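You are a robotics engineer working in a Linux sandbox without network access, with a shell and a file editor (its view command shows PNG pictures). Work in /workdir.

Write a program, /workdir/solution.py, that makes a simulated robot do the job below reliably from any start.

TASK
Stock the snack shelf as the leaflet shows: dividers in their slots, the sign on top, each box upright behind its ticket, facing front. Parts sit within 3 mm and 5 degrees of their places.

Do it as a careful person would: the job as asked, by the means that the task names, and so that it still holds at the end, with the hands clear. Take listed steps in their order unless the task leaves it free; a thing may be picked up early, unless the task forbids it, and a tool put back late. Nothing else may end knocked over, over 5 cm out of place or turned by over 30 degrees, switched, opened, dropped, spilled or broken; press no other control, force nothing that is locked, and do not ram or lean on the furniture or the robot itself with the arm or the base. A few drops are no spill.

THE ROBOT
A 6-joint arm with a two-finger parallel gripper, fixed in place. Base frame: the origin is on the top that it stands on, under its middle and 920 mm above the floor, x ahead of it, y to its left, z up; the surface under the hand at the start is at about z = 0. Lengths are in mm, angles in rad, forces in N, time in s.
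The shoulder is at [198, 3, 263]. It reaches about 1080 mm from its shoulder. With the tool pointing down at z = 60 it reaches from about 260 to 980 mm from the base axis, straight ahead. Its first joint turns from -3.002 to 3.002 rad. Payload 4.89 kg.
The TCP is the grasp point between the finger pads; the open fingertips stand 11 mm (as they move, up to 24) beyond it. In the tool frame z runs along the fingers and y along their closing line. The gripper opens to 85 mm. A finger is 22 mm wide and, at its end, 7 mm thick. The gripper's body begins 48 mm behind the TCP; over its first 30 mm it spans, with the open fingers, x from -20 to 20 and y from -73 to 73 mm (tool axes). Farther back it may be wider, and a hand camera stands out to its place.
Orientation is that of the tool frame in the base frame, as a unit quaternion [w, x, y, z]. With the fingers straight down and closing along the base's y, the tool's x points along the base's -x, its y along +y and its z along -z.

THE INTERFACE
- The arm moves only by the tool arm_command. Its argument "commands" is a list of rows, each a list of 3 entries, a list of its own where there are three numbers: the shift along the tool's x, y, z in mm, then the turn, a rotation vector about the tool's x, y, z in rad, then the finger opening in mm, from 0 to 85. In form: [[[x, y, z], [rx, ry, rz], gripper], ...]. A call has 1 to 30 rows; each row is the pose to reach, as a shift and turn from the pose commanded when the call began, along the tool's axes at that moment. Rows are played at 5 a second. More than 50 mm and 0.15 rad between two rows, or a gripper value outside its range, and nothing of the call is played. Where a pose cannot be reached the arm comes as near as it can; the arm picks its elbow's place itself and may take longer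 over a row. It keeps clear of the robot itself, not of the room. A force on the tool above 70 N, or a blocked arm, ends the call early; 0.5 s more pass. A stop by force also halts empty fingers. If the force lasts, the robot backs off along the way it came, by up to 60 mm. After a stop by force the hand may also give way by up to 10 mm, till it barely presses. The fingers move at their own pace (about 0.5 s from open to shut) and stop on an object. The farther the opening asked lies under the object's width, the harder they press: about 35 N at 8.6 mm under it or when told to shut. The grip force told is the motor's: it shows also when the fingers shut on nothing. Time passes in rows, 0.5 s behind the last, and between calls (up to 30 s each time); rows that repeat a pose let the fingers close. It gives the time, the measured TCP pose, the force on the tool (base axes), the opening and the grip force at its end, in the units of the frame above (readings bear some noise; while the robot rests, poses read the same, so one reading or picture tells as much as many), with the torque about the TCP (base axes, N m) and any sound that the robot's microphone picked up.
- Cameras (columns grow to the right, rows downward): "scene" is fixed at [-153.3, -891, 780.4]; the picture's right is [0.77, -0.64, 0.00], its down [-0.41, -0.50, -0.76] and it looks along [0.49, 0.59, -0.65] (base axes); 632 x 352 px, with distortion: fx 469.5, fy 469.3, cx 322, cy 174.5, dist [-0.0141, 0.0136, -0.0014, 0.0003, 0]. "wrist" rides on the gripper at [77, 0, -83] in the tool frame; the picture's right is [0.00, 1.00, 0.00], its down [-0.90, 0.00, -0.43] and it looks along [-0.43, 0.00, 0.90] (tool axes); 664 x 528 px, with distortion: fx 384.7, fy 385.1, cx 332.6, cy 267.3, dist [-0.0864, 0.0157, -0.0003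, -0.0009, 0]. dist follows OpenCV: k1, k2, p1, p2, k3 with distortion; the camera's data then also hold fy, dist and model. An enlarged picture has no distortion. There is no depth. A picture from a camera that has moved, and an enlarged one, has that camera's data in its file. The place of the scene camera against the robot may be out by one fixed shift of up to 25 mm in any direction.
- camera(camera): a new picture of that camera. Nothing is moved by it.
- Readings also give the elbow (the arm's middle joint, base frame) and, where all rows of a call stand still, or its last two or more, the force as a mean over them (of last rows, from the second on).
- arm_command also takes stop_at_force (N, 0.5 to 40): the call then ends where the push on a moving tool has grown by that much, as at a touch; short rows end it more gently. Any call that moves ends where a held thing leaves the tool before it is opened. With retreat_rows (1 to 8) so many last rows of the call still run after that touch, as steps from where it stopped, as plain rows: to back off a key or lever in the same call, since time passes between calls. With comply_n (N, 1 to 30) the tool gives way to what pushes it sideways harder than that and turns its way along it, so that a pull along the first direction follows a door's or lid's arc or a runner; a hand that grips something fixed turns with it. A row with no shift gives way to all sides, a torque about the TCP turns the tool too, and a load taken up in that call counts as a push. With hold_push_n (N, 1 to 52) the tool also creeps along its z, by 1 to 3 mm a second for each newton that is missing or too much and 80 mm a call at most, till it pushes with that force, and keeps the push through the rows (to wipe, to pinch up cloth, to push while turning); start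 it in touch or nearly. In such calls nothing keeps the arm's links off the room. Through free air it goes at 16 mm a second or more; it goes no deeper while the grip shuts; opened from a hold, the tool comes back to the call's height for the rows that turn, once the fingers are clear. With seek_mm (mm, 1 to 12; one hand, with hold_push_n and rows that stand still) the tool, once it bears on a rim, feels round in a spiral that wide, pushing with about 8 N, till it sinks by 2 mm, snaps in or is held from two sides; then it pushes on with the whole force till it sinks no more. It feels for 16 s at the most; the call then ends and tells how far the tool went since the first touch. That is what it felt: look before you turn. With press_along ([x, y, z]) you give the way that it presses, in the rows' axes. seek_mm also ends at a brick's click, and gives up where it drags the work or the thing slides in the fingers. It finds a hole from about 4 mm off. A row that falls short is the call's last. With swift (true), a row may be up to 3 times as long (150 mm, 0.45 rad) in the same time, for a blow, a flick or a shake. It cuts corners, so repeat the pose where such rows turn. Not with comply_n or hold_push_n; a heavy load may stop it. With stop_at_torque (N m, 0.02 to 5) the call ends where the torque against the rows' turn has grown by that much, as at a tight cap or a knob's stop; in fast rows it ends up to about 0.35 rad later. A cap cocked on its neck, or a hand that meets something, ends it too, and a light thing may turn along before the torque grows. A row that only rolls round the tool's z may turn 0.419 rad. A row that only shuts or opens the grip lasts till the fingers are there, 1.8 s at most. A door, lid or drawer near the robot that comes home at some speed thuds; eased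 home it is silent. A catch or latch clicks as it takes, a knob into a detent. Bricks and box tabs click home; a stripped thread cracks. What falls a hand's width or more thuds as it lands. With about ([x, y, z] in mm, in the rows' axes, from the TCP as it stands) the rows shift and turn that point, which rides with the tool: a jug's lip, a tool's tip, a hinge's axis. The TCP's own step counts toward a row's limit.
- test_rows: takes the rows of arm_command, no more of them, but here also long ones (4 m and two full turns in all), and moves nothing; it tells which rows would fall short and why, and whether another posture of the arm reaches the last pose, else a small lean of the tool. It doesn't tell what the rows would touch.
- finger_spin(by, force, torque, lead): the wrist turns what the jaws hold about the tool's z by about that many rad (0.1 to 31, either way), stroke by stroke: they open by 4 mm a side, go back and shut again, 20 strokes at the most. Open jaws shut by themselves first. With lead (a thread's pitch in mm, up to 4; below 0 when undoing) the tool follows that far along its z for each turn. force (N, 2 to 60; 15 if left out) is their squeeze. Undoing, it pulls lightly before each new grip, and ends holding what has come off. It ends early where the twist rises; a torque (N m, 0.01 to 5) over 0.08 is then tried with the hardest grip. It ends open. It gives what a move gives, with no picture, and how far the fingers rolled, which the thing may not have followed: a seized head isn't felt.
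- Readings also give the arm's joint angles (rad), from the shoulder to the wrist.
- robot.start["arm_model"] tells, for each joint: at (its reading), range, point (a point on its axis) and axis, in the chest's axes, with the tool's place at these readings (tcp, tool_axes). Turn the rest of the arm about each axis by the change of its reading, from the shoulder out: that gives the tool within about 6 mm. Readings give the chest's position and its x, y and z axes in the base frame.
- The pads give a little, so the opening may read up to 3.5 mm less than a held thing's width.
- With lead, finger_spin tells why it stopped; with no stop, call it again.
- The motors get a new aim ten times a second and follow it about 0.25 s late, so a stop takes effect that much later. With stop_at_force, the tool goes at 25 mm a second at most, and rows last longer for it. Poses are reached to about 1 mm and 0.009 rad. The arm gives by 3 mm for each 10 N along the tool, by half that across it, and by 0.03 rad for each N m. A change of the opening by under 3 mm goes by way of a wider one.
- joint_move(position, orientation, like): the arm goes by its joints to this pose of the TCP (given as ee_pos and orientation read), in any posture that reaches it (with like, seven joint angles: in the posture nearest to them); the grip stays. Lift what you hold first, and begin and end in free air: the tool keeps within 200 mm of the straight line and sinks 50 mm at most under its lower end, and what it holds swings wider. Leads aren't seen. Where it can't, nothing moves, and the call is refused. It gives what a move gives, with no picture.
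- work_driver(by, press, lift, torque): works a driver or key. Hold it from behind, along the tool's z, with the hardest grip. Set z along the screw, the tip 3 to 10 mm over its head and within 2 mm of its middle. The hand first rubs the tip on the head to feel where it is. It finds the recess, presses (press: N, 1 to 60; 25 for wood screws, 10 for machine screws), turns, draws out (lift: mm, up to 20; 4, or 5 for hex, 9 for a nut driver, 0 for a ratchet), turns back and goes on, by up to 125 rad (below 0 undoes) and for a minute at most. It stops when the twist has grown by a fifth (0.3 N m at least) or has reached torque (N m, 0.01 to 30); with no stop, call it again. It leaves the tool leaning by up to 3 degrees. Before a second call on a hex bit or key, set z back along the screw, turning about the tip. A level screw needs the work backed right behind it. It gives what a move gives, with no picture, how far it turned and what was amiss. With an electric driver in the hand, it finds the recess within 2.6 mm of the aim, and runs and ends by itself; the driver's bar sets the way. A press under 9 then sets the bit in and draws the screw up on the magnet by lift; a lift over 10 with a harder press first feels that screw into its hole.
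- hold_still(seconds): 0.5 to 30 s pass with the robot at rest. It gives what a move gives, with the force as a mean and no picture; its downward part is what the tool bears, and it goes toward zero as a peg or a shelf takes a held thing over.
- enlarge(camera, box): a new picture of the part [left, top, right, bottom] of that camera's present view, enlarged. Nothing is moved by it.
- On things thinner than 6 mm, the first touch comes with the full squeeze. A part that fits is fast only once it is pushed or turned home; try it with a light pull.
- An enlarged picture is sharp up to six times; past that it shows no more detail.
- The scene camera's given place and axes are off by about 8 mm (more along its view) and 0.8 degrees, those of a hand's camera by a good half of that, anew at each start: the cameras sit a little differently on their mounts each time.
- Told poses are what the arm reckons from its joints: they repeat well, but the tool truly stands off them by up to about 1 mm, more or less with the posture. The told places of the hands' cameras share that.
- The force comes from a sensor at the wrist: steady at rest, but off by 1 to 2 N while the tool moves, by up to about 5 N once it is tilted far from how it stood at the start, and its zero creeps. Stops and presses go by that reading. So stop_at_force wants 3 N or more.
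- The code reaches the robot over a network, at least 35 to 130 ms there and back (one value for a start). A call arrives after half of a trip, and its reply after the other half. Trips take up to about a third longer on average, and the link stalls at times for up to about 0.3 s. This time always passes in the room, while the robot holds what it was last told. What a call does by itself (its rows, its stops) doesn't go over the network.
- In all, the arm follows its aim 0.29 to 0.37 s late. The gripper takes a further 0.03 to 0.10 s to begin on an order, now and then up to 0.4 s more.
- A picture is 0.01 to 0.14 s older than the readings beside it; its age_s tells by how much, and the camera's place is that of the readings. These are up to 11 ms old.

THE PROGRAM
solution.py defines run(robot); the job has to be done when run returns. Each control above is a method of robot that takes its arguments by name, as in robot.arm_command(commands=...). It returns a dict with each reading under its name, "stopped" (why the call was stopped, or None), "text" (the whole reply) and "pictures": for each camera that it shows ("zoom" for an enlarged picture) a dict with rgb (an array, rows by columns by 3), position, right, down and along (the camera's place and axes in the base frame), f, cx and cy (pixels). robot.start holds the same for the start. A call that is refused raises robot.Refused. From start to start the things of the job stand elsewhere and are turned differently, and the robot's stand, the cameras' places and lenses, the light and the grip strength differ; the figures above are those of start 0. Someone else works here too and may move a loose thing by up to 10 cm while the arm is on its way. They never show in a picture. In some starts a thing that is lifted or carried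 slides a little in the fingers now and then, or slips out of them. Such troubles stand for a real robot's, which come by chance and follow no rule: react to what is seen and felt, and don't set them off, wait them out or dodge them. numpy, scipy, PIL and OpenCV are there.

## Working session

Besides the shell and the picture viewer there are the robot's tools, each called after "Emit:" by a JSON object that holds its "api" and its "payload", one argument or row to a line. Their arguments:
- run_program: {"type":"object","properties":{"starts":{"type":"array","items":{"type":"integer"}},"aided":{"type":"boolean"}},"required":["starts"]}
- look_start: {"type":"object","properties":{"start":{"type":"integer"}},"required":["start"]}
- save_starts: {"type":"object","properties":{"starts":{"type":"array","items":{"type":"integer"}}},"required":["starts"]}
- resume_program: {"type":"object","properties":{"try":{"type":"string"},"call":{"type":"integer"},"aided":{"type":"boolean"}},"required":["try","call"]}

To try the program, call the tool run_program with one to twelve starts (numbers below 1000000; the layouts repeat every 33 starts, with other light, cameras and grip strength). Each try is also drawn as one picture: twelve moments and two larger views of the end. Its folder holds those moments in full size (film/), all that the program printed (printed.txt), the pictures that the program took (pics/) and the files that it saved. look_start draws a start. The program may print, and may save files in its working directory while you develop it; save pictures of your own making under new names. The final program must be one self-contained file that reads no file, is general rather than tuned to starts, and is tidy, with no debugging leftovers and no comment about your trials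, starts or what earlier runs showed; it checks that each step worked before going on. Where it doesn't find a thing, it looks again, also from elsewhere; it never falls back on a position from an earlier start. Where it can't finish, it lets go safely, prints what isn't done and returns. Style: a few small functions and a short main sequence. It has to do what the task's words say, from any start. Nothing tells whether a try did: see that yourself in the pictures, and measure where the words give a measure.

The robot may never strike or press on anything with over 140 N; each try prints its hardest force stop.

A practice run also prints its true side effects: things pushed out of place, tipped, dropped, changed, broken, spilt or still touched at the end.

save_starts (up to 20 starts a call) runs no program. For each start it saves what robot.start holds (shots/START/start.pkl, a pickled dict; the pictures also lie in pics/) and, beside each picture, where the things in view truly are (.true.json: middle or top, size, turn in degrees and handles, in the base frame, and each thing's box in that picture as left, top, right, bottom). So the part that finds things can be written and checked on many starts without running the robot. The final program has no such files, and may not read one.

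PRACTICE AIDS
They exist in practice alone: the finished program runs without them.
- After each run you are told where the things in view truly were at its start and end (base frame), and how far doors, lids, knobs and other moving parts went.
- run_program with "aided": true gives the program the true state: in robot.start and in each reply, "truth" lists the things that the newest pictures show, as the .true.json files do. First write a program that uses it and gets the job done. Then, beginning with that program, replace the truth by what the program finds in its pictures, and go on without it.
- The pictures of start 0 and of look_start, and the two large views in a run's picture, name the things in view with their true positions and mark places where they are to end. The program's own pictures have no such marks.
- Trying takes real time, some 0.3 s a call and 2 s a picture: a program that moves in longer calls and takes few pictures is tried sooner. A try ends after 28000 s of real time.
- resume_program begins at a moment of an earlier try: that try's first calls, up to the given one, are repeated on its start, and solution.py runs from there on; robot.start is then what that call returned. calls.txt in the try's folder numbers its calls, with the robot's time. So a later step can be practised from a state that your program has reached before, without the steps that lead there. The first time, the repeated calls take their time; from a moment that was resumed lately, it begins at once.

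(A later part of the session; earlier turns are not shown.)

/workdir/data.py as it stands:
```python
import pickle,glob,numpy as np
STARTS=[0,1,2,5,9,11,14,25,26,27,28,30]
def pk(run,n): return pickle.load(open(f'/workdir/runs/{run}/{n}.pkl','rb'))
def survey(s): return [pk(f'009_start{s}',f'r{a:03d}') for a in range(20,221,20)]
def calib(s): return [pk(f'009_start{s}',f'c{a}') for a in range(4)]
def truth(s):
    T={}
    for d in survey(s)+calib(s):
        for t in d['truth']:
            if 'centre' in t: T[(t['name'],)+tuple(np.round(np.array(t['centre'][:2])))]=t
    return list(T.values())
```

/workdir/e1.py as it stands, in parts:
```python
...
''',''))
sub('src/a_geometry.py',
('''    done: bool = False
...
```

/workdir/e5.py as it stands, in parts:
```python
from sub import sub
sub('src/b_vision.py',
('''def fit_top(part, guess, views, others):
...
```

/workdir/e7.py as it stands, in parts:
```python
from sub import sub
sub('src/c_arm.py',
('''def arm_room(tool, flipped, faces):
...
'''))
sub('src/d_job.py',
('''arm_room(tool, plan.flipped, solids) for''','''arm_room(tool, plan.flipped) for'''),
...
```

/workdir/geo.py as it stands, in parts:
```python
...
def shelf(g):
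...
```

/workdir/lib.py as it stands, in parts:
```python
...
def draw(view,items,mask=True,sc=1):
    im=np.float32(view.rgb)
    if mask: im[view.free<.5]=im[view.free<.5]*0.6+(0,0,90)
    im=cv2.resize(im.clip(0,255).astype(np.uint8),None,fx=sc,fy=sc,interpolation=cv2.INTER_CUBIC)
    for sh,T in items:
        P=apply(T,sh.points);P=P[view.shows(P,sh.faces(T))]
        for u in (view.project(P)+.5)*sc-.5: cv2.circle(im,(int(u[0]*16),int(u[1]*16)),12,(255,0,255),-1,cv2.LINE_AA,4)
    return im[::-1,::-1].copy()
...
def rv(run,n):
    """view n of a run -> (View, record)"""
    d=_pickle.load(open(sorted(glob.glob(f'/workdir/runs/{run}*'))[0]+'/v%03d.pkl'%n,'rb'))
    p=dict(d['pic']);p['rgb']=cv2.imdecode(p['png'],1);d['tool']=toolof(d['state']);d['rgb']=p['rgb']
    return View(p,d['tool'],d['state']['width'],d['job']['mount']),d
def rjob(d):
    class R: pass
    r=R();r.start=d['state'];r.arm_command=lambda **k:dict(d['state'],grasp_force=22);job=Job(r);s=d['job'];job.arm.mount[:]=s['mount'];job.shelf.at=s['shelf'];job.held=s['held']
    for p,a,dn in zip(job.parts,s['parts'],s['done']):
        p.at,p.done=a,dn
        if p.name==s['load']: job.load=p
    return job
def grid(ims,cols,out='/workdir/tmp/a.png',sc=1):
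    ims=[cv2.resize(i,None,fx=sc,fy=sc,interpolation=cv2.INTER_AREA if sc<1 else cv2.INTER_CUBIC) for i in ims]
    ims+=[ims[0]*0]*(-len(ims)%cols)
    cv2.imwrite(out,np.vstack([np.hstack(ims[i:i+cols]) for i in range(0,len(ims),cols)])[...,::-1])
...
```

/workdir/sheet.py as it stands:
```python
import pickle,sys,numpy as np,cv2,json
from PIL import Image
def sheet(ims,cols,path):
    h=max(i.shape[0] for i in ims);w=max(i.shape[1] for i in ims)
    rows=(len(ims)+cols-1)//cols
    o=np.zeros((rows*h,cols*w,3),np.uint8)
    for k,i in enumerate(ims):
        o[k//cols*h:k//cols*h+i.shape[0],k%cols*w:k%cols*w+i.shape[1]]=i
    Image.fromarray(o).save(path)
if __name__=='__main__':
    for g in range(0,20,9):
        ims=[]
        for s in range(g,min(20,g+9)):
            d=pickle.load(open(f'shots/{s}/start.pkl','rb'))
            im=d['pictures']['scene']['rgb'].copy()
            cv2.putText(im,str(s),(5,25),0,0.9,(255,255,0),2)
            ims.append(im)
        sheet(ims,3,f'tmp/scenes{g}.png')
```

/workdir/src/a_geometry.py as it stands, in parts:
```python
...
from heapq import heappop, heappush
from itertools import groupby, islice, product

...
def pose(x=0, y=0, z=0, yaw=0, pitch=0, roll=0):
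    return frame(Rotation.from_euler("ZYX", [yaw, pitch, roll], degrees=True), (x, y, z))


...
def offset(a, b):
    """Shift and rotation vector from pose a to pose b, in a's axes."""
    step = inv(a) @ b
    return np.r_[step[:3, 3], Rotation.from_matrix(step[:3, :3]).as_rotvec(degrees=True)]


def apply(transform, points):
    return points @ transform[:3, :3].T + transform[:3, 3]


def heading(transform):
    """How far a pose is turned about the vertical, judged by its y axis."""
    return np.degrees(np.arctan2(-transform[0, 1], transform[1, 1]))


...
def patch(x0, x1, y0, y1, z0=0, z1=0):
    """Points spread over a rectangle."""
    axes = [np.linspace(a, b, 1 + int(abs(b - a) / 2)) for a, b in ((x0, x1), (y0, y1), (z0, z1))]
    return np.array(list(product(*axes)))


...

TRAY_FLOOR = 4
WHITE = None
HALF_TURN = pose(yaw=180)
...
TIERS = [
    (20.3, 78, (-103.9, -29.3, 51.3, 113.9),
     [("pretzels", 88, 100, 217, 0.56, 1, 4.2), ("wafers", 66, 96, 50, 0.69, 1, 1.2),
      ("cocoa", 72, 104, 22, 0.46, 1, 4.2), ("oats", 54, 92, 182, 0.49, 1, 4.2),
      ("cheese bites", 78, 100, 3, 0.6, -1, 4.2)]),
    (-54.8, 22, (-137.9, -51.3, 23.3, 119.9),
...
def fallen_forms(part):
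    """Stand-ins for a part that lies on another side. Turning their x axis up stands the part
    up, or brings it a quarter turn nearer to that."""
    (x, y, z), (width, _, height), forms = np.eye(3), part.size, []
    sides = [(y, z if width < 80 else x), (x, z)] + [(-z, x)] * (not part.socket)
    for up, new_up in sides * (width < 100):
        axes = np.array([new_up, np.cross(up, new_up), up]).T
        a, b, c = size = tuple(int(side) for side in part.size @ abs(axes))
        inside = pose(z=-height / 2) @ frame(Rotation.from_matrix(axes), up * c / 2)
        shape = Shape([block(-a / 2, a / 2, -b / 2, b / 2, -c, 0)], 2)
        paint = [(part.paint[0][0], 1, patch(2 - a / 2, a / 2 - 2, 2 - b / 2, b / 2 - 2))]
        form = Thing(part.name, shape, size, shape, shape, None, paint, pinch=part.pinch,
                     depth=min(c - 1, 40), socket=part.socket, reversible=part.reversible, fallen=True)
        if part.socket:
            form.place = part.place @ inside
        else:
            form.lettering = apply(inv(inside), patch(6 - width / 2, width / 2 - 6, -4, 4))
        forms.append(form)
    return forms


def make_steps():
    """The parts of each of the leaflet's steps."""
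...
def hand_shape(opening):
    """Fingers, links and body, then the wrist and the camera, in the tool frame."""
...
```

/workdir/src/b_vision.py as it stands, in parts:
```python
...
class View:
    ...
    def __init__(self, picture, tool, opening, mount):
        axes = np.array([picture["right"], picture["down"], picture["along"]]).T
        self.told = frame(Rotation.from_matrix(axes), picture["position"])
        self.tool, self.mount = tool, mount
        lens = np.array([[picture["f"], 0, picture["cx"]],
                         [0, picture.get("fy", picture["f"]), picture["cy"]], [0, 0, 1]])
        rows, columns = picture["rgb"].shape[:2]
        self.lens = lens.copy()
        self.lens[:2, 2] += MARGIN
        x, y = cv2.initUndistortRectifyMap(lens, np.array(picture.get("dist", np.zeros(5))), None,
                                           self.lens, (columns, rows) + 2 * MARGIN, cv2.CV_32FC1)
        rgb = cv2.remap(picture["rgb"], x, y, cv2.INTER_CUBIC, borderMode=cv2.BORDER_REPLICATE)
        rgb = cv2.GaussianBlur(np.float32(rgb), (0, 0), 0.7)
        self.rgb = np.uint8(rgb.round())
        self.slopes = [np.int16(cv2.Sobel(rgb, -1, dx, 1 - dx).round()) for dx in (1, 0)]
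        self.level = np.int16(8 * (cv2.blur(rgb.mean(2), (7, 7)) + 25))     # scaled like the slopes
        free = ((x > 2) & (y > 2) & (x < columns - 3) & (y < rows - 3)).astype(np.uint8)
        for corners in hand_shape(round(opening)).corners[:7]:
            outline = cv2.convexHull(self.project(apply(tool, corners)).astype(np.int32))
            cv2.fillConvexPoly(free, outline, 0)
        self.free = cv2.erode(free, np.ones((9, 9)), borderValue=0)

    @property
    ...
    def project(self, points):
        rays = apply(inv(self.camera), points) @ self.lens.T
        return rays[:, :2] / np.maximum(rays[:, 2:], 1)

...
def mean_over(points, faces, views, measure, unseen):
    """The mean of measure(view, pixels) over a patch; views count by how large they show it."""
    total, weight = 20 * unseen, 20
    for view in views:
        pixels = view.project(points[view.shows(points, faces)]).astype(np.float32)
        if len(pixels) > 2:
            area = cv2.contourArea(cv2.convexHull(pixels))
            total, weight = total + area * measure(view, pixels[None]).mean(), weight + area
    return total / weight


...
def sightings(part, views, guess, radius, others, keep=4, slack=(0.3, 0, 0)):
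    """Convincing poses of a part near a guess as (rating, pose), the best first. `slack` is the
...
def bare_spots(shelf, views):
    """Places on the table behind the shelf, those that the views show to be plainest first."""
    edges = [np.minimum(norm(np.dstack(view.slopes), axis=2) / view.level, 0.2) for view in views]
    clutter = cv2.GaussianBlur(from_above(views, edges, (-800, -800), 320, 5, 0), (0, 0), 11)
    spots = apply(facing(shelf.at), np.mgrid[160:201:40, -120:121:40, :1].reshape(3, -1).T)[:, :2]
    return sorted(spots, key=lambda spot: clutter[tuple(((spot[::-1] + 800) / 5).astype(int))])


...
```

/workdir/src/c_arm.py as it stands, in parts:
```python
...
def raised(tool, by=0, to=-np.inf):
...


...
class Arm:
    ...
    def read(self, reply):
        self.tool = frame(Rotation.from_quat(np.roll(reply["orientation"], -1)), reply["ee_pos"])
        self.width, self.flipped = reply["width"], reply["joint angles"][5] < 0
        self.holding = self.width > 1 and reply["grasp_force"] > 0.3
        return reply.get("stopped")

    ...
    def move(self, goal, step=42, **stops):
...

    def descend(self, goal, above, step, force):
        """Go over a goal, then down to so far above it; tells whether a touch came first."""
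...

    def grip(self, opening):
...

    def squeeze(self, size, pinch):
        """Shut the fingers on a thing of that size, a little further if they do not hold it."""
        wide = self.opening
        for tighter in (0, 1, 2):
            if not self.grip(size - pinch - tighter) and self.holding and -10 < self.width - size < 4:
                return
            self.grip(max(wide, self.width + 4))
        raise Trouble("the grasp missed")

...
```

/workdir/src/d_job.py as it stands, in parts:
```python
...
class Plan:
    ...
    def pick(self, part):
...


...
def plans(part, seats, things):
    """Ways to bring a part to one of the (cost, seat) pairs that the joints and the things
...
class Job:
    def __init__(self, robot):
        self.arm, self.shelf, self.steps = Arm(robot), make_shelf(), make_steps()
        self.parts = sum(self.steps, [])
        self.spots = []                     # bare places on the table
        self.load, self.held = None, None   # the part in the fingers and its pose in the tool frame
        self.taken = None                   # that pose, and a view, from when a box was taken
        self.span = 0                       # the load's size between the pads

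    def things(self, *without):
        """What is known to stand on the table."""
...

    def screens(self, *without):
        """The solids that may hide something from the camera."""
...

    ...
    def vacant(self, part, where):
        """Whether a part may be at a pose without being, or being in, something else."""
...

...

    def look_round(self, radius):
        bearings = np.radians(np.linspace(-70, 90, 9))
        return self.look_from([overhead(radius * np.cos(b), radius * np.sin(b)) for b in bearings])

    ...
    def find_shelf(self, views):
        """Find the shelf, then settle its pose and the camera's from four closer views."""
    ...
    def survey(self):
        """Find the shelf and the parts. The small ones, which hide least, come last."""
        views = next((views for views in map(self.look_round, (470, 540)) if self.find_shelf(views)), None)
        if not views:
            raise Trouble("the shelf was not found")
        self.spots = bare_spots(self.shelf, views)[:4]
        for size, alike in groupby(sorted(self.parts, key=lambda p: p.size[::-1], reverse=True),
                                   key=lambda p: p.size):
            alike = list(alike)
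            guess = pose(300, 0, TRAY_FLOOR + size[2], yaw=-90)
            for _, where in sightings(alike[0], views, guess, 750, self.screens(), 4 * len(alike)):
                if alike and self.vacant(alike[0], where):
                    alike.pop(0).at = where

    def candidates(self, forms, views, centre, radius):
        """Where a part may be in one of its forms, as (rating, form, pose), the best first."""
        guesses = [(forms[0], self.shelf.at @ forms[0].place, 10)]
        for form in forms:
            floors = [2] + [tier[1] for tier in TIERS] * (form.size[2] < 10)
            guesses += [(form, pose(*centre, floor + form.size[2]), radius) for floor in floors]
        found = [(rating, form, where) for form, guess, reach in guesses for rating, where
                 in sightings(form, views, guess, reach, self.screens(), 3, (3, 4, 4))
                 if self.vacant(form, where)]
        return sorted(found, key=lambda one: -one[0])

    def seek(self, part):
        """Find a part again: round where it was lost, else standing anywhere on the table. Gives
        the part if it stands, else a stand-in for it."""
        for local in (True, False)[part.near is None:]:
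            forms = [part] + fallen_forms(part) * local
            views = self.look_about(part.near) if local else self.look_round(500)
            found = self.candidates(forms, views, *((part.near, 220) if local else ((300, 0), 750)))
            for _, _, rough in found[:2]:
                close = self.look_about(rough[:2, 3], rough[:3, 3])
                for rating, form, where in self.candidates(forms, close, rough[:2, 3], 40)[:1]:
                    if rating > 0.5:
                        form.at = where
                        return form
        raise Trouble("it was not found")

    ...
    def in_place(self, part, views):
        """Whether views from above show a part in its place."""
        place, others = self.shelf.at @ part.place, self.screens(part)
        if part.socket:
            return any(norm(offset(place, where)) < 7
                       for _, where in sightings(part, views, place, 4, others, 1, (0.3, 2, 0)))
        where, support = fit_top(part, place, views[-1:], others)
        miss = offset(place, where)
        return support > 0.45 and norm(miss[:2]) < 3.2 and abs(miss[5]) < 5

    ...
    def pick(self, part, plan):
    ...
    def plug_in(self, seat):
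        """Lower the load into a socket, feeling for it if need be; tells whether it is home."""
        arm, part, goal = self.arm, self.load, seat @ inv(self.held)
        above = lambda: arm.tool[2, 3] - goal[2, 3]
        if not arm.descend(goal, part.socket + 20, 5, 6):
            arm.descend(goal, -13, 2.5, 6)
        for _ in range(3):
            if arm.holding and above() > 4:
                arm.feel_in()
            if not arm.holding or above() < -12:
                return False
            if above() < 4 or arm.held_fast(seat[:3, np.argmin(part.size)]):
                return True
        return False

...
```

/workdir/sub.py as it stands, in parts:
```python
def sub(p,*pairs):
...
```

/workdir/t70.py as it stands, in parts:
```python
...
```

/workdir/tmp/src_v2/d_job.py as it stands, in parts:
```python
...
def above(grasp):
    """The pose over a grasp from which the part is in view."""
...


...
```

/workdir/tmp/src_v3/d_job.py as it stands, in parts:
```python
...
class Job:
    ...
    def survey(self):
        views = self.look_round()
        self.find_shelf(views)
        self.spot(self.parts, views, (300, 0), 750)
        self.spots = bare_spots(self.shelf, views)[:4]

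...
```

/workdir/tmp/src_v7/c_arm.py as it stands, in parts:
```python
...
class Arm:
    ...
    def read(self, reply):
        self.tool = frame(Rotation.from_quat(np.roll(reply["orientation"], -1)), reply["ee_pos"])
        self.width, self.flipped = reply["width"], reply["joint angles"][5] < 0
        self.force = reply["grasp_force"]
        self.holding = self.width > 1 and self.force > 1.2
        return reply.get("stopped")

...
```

```bash
cd /workdir; cp -r src tmp/src_v9; cat > t72.py <<'E'
from lib import *
import sys,os
runs=[os.path.basename(r) for a in sys.argv[1:] for r in sorted(glob.glob(f'runs/{a}*'))]
for run in runs:
    try: _,d=rv(run,15)
    except Exception: continue
    job=rjob(d)
    recs=[rv(run,n) for n in range(1,10)]
    views=[r[0] for r in recs]
    for v in views: v.mount=job.arm.mount
    T=np.array([t['centre'][:2] for _,r in recs for t in (r['truth'] or []) if 'divider' in t['name'] and 'centre' in t])
    for p in job.parts[:8]: p.at=None
    part=job.parts[0];guess=pose(300,0,56,yaw=-90)
    t=time.time();S=sightings(part,views,guess,750,job.screens(),130);alike=job.parts[:8];out=[]
    for r,w in S:
        if job.vacant(part,w):
            ok=len(T) and norm(T-w[:2,3],axis=1).min()<6
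            out.append('%.2f%s'%(r,'' if ok else '?'))
            if alike: alike.pop(0).at=w
    print(run,'%.1fs'%(time.time()-t),*out[:11],flush=True)
E
(python3 t72.py 063 065 > tmp/o1.txt &  python3 t72.py 064 061 060 > tmp/o2.txt; wait); cat tmp/o1.txt tmp/o2.txt
```

```text
063_start132 3.0s 0.61 0.58 0.57? 0.56 0.49 0.47 0.46 0.45 0.31? 0.25?
063_start133 2.9s 0.59 0.59 0.58 0.55? 0.49 0.45 0.45 0.45 0.30? 0.27?
063_start137 3.0s 0.61 0.59 0.56? 0.55 0.55 0.53 0.52 0.49 0.40?
063_start138 2.9s 0.56 0.55 0.52? 0.52 0.49 0.47 0.47 0.44 0.29?
063_start139 2.8s 0.61 0.60 0.59? 0.56 0.56 0.55 0.53 0.52 0.28? 0.28? 0.25?
063_start140 2.8s 0.56 0.56 0.53 0.52 0.52 0.51 0.50 0.48 0.28? 0.28? 0.25?
063_start141 2.9s 0.52 0.52 0.46? 0.46 0.39 0.39 0.36 0.34
063_start142 3.1s 0.58 0.57? 0.56 0.56 0.55 0.54 0.53 0.53
063_start143 3.1s 0.60 0.59 0.58? 0.57 0.56 0.56 0.54 0.54 0.34? 0.27?
063_start153 3.2s 0.55? 0.53 0.52 0.52 0.47 0.43 0.42 0.37 0.27?
063_start154 3.0s 0.61 0.61 0.59? 0.59 0.57 0.57 0.56 0.52 0.32? 0.27?
063_start158 3.1s 0.67 0.62 0.58 0.55? 0.53 0.50 0.47 0.42
065_start146 3.1s 0.53 0.51 0.51 0.50 0.49? 0.48 0.48 0.45 0.30? 0.26?
065_start162 3.1s 0.59 0.59 0.57 0.53 0.43 0.40 0.39 0.39 0.30? 0.29? 0.27?
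065_start165 2.9s 0.59 0.57 0.57 0.55? 0.55 0.53 0.53 0.52 0.32? 0.30? 0.27?
065_start166 2.9s 0.59 0.56 0.55 0.53 0.52 0.51? 0.50 0.46 0.25?
065_start167 2.9s 0.60 0.60 0.60? 0.57 0.52 0.50 0.45 0.43 0.29? 0.28? 0.27?
065_start168 3.0s 0.59 0.58 0.57 0.56 0.55 0.54 0.52 0.47 0.31? 0.25?
065_start169 2.8s 0.61 0.60 0.58? 0.53 0.51 0.50 0.48 0.47 0.25?
065_start170 2.8s 0.55 0.52? 0.52 0.50 0.49 0.48 0.45 0.45 0.33? 0.31?
065_start186 2.9s 0.61 0.58 0.58? 0.57 0.57 0.55 0.51 0.49 0.36? 0.26?
065_start187 2.8s 0.61 0.58 0.54? 0.51 0.49 0.49 0.48 0.48 0.27? 0.25?
065_start190 2.6s 0.60 0.60 0.57 0.57 0.56 0.52 0.50 0.30? 0.27? 0.26?
065_start191 2.9s 0.68 0.61 0.59 0.55 0.55? 0.48 0.41 0.31
064_start133 2.8s 0.61 0.60 0.58 0.57? 0.49 0.45 0.45 0.42
064_start144 2.9s 0.60? 0.58 0.57 0.56 0.54 0.54 0.52 0.51 0.25?
064_start145 3.1s 0.58 0.56 0.56? 0.55 0.52 0.52 0.47 0.40 0.33?
064_start146 3.0s 0.52 0.51 0.50? 0.49 0.48 0.47 0.45 0.45 0.31? 0.29? 0.26?
064_start148 2.7s 0.58 0.57 0.56 0.55? 0.55 0.54 0.52 0.52
064_start149 2.8s 0.63 0.62? 0.62 0.61 0.59 0.59 0.59 0.51 0.28? 0.26? 0.26?
064_start151 2.9s 0.52? 0.49 0.48 0.47 0.47 0.46 0.45 0.41
064_start156 3.0s 0.58 0.58? 0.53 0.51 0.44 0.43 0.43 0.42 0.29? 0.26? 0.25?
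064_start158 3.1s 0.68 0.61 0.59 0.56? 0.53 0.51 0.50 0.44
064_start159 3.2s 0.56 0.56 0.52 0.49 0.48 0.48 0.47? 0.44 0.36? 0.31?
064_start160 3.1s 0.57 0.56 0.54? 0.54 0.52 0.52 0.50 0.48 0.26?
064_start161 3.0s 0.65 0.63? 0.62 0.61 0.57 0.56 0.54 0.53 0.26? 0.26? 0.26?
061_start101 2.9s 0.56? 0.56 0.56 0.55 0.55 0.55 0.53 0.48 0.28? 0.27?
061_start102 3.0s 0.62 0.60 0.59 0.57? 0.54 0.53 0.44 0.42
061_start103 2.7s 0.59 0.56 0.53? 0.53 0.52 0.50 0.50 0.45 0.31?
061_start20 2.9s 0.68 0.66 0.61 0.57? 0.57 0.56 0.55 0.52 0.27? 0.26?
061_start48 2.9s 0.61 0.58 0.53 0.51? 0.40 0.39 0.39 0.38 0.25?
061_start58 3.0s 0.63? 0.57 0.57 0.55 0.54 0.53 0.53 0.52 0.26?
```

```bash
cd /workdir; python3 - <<'E'
from sub import sub
sub('src/a_geometry.py',('("wafers", 66, 96, 50, 0.69, 1, 1.2)','("wafers", 66, 96, 50, 0.69, 1, 0.75)'),
 ('from itertools import groupby, islice, product','from itertools import cycle, groupby, islice, product'))
sub('src/c_arm.py',
('''        self.holding = self.width > 1 and reply["grasp_force"] > 0.3
''','''        self.force = reply["grasp_force"]
        self.holding = self.width > 1 and self.force > 0.3
'''),
('''        """Shut the fingers on a thing of that size, a little further if they do not hold it."""
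        wide = self.opening
        for tighter in (0, 1, 2):
            if not self.grip(size - pinch - tighter) and self.holding and -10 < self.width - size < 4:
                return
''','''        """Shut the fingers on a thing of that size; afresh and a little further while the hold
        is too light."""
        wide = self.opening
        for tighter in (0, 0.05, 0.15, 0.3, 0.6, 1.2, 2.2):
            stopped = self.grip(size - pinch - tighter)
            if not stopped and self.holding and self.force > 1 - tighter and -10 < self.width - size < 4:
                return
'''))
sub('src/d_job.py',
('''        self.spots = []                     # bare places on the table
''','''        self.spots = []                     # bare places on the table
        self.radii = cycle((470, 540, 430))  # each look round the table takes another way
'''),
('''    def look_round(self, radius):
        bearings = np.radians(np.linspace(-70, 90, 9))
''','''    def look_round(self):
        radius, bearings = next(self.radii), np.radians(np.arange(-70, 111, 20))
'''),
('''        views = next((views for views in map(self.look_round, (470, 540)) if self.find_shelf(views)), None)
''','''        views = next(filter(self.find_shelf, (self.look_round() for _ in range(3))), None)
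'''),
('self.screens(), 4 * len(alike)):','self.screens(), 16 * len(alike)):'),
('''            floors = [2] + [tier[1] for tier in TIERS] * (form.size[2] < 10)
''','''            floors = [2] + [HOLDER_TOP] * (form.fallen and form.socket > 0)
            floors += [tier[1] for tier in TIERS] * (form.size[2] < 10)
'''),
('in sightings(form, views, guess, reach, self.screens(), 3, (3, 4, 4))','in sightings(form, views, guess, reach, self.screens(), 3 + (reach // 70) ** 2, (3, 4, 4))'),
('self.look_round(500)','self.look_round()'),
('''            return any(norm(offset(place, where)) < 7
                       for _, where in sightings''','''            return any(rating > 0.45 and norm(offset(place, where)) < 7
                       for rating, where in sightings'''),
('''            arm.descend(goal, -13, 2.5, 6)
''','''            arm.descend(goal, -13, 2.5, 6)
        for aside in (1.3, -1.3):
            if above() > part.socket + 9:       # a corner may have met a lip of the lane
                arm.move(raised(arm.tool, 2))
                arm.descend(pose(*aside * self.shelf.at[:3, 1]) @ goal, -13, 2.5, 4)
'''))
sub('src/a_geometry.py',('TRAY_FLOOR = 4\n','TRAY_FLOOR, HOLDER_TOP = 4, 16\n'))
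E
cat > t73.py <<'E'
from lib import *
run='065_start146'
for ns,c,r in (([40,41,42,43],None,220),([45,47,49,51],(257,-277),40)):
    _,d=rv(run,ns[0]);job=rjob(d);views=[rv(run,n)[0] for n in ns];p=job.parts[6]
    t=time.time();F=job.candidates([p]+fallen_forms(p),views,c or (309,-196),r);print(time.time()-t)
    for q,f,w in F[:5]: print('%.2f'%q,f.size,w[:3,3],heading(w))
f=F[0][1];f.at=F[0][2];job.spots=bare_spots(job.shelf,[rv(run,n)[0] for n in range(1,10)])[:4]
for final,seats in job.seats(f):
    for pl in islice(plans(f,seats,job.things()),3): print(final,pl.cost,pl.flipped,pl.span,pl.pick(f)[:3,2:].T)
for run,ns in (('065_start162',range(64,73)),('065_start190',range(1,10))):
    _,d=rv(run,ns[-1] if ns[0]>1 else 15);job=rjob(d);views=[rv(run,n)[0] for n in ns];p=job.parts[7];p.at=None
    for v in views: v.mount=job.arm.mount
    t=time.time();F=job.candidates([p],views,(300,0),750);print(run,time.time()-t)
    for q,f,w in F[:5]: print('%.2f'%q,f.size,w[:3,3],heading(w))
E
python3 t73.py; grep -A3 survey runs/065_start190/log.txt | cut -c1-420 | head -3; grep "seek found" runs/065_start190/log.txt
```

```text
2.3259706497192383
0.44 (34, 4, 52) [ 273.28 -276.27   52.75] 2.670188691936929
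0.41 (52, 34, 4) [ 499.82 -195.23    7.9 ] -88.90727513590907
0.40 (52, 34, 4) [ 499.36 -195.21   10.22] -88.76701019496137
0.39 (52, 34, 4) [ 499.13 -195.09   11.13] -88.63000619379858
1.6503522396087646
0.38 (34, 4, 52) [ 256.51 -276.66   51.89] 2.830775970688969
0.37 (34, 4, 52) [ 256.61 -276.63   51.9 ] 2.621212532326418
0.35 (34, 4, 52) [ 273.65 -275.9    51.8 ] 2.29710390691104
0.31 (52, 34, 4) [ 277.46 -263.32   18.01] -3.228328157709158
0.31 (52, 34, 4) [ 277.45 -263.27   18.25] -3.2019614552976945
065_start162 2.6835362911224365
0.46 (34, 4, 52) [285.03 394.29  53.28] 2.417594229875472
0.32 (34, 4, 52) [351.69  55.67  35.25] -89.85171572188551
0.31 (34, 4, 52) [384.2   42.33  53.07] -88.77197364869336
0.27 (34, 4, 52) [382.83  96.85  54.72] -89.02788554994282
0.26 (34, 4, 52) [383.22  79.48  55.8 ] -88.67409937470381
065_start190 2.79297137260437
0.35 (34, 4, 52) [ 155.2  -624.67   64.25] -86.14151004841008
0.33 (34, 4, 52) [ 156.06 -644.69   64.02] -86.7623341698736
0.33 (34, 4, 52) [ 227.27 -525.06   56.12] -92.33329514648429
0.32 (34, 4, 52) [ 159.46 -699.93   53.96] -87.1396844022776
0.31 (34, 4, 52) [ 331.4  -612.31   53.44] -89.05395918781703
  survey back divider 1(284.0 -451.6 56.0 | 176.9) back divider 2(283.1 -481.6 55.9 | 177.8) back divider 3(281.6 -511.4 55.9 | 178.2) back divider 4(301.3 206.2 55.6 | -5.5) front divider 1(291.6 116.5 55.9 | -6.1) front divider 2(294.9 146.5 55.7 | -6.2) front divider 3(298.1 176.4 55.6 | -6.1) front divider 4(160.7 -706.1 56.0 | -87.8) sign(502.8 190.9 148.8 | -96.3) pretzels(465.3 234.1 104.4 | -103.8) wafers(379
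== back divider 1 (284.0 -451.6 56.0 | 176.9) real 198 cpu 37
  plan flip False cost 4.3 span 4 lean 0 tilt 0 tip [  0.   0. -28.] final True at (284.0 -451.6 56.0 | 176.9)
  seek found (34, 4, 52) (280.6 -540.4 54.8 | -2.9)
```

```bash
cd /workdir; python3 - <<'E'
from sub import sub
sub('src/a_geometry.py',('patch(2 - a / 2, a / 2 - 2, 2 - b / 2, b / 2 - 2))]','patch(1 - a / 2, a / 2 - 1, 1 - b / 2, b / 2 - 1))]'))
E
python3 t73.py | head -18; python3 - <<'E'
from t70 import *
ims=[]
for n in (1,2,3):
    v,d=rv('065_start190',n);im=draw(v,[(make_steps()[0][0].shape,pose(280.6,-540.4,56,-3))]);ims.append(im)
grid(ims,3,sc=.8)
E
```

```text
2.217789888381958
0.66 (52, 4, 34) [ 265.83 -276.8    50.86] 2.21368096103691
0.66 (52, 4, 34) [ 265.97 -276.73   51.36] 2.2341459602935014
0.44 (34, 4, 52) [ 273.28 -276.27   52.75] 2.670188691936929
0.40 (52, 34, 4) [ 499.82 -195.23    7.9 ] -88.90727513590907
0.40 (52, 34, 4) [ 499.44 -195.2     9.99] -88.87665429312739
1.5775625705718994
0.59 (52, 4, 34) [ 264.91 -276.22   50.52] 2.4160454310554806
0.59 (52, 4, 34) [ 264.93 -276.24   50.83] 2.3820338495043867
0.46 (52, 4, 34) [ 262.4  -276.31   50.73] 2.2299838681245707
0.43 (52, 4, 34) [ 261.45 -276.33   50.4 ] 2.096883037446832
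0.38 (34, 4, 52) [ 256.51 -276.66   51.89] 2.830775970688969
False 0.07492206690811076 False 4 [[   0.     -0.01   -1.  ]
 [ 264.93 -276.27   41.89]]
False 0.07492206690811076 False 4 [[   0.     -0.01   -1.  ]
 [ 264.93 -276.27   41.89]]
False 0.07492206690811076 False 4 [[   0.     -0.01   -1.  ]
 [ 264.93 -276.27   41.89]]
```

View /workdir/tmp/a.png

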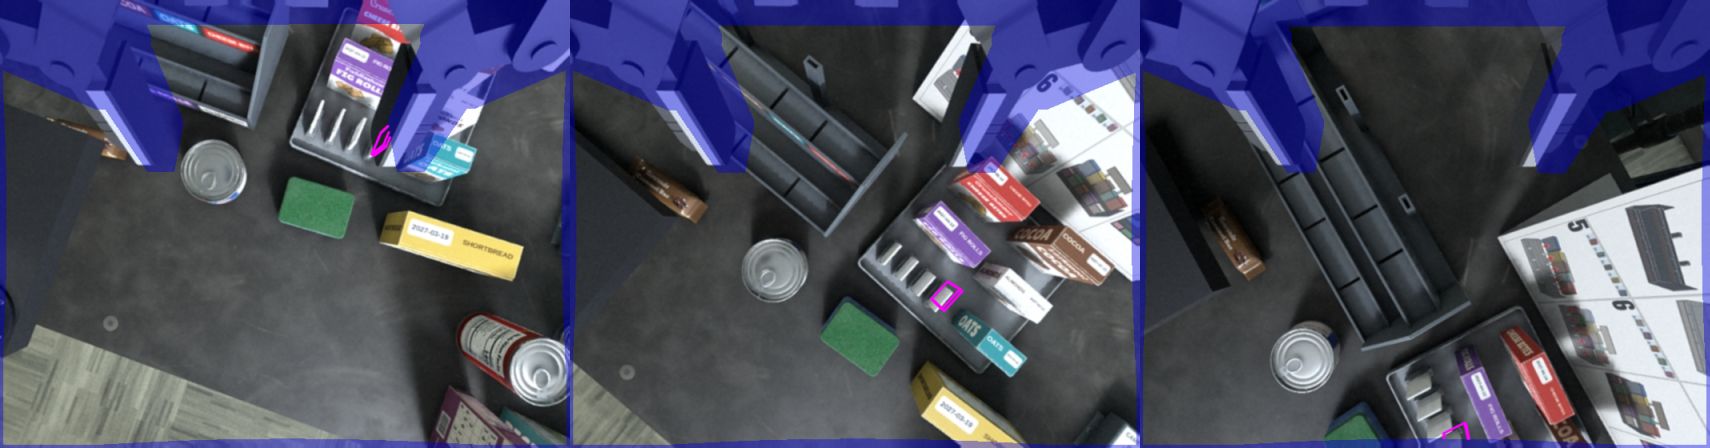

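```bash
cd /workdir; python3 - <<'E'
from sub import sub
sub('src/b_vision.py',
('''        free = ((x > 2) & (y > 2) & (x < columns - 3) & (y < rows - 3)).astype(np.uint8)
        for corners in hand_shape(round(opening)).corners[:7]:
            outline = cv2.convexHull(self.project(apply(tool, corners)).astype(np.int32))
            cv2.fillConvexPoly(free, outline, 0)
        self.free = cv2.erode(free, np.ones((9, 9)), borderValue=0)
''','''        self.inside = np.uint8((x > 2) & (y > 2) & (x < columns - 3) & (y < rows - 3))
        self.mask_hand()

    def mask_hand(self):
        """Mark the pixels that the hand leaves free."""
        free = self.inside.copy()
        for corners in hand_shape(round(self.opening)).corners[:7]:
            outline = cv2.convexHull(self.project(apply(self.tool, corners)).astype(np.int32))
            cv2.fillConvexPoly(free, outline, 0)
        self.free = cv2.erode(free, np.ones((9, 9)), borderValue=0)
'''),
('self.tool, self.mount = tool, mount','self.tool, self.opening, self.mount = tool, opening, mount'))
sub('src/d_job.py',('''        self.spots = bare_spots(self.shelf, views)[:4]
''','''        for view in views:
            view.mask_hand()        # the camera's place is better known by now
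        self.spots = bare_spots(self.shelf, views)[:4]
'''))
sub('t72.py',('v.mount=job.arm.mount','v.mount=job.arm.mount;v.mask_hand()'))
E
python3 t72.py 065_start19 065_start162 063_start141 063_start153 061_start48; ./build.sh
```

```text
065_start190 2.7s 0.60 0.60 0.57 0.57 0.56 0.52 0.52 0.48 0.30?
065_start191 2.6s 0.68 0.61 0.59 0.55 0.55? 0.51 0.48 0.41 0.32?
065_start162 2.8s 0.59 0.59 0.57 0.53 0.43 0.40 0.39 0.38 0.30? 0.30? 0.29?
063_start141 2.8s 0.52 0.52 0.46? 0.46 0.39 0.39 0.34 0.33 0.28?
063_start153 2.9s 0.55? 0.53 0.52 0.52 0.48 0.47 0.44 0.42 0.31? 0.27?
061_start48 2.7s 0.61 0.58 0.53 0.51? 0.41 0.39 0.39 0.38 0.25?
1403 solution.py
```

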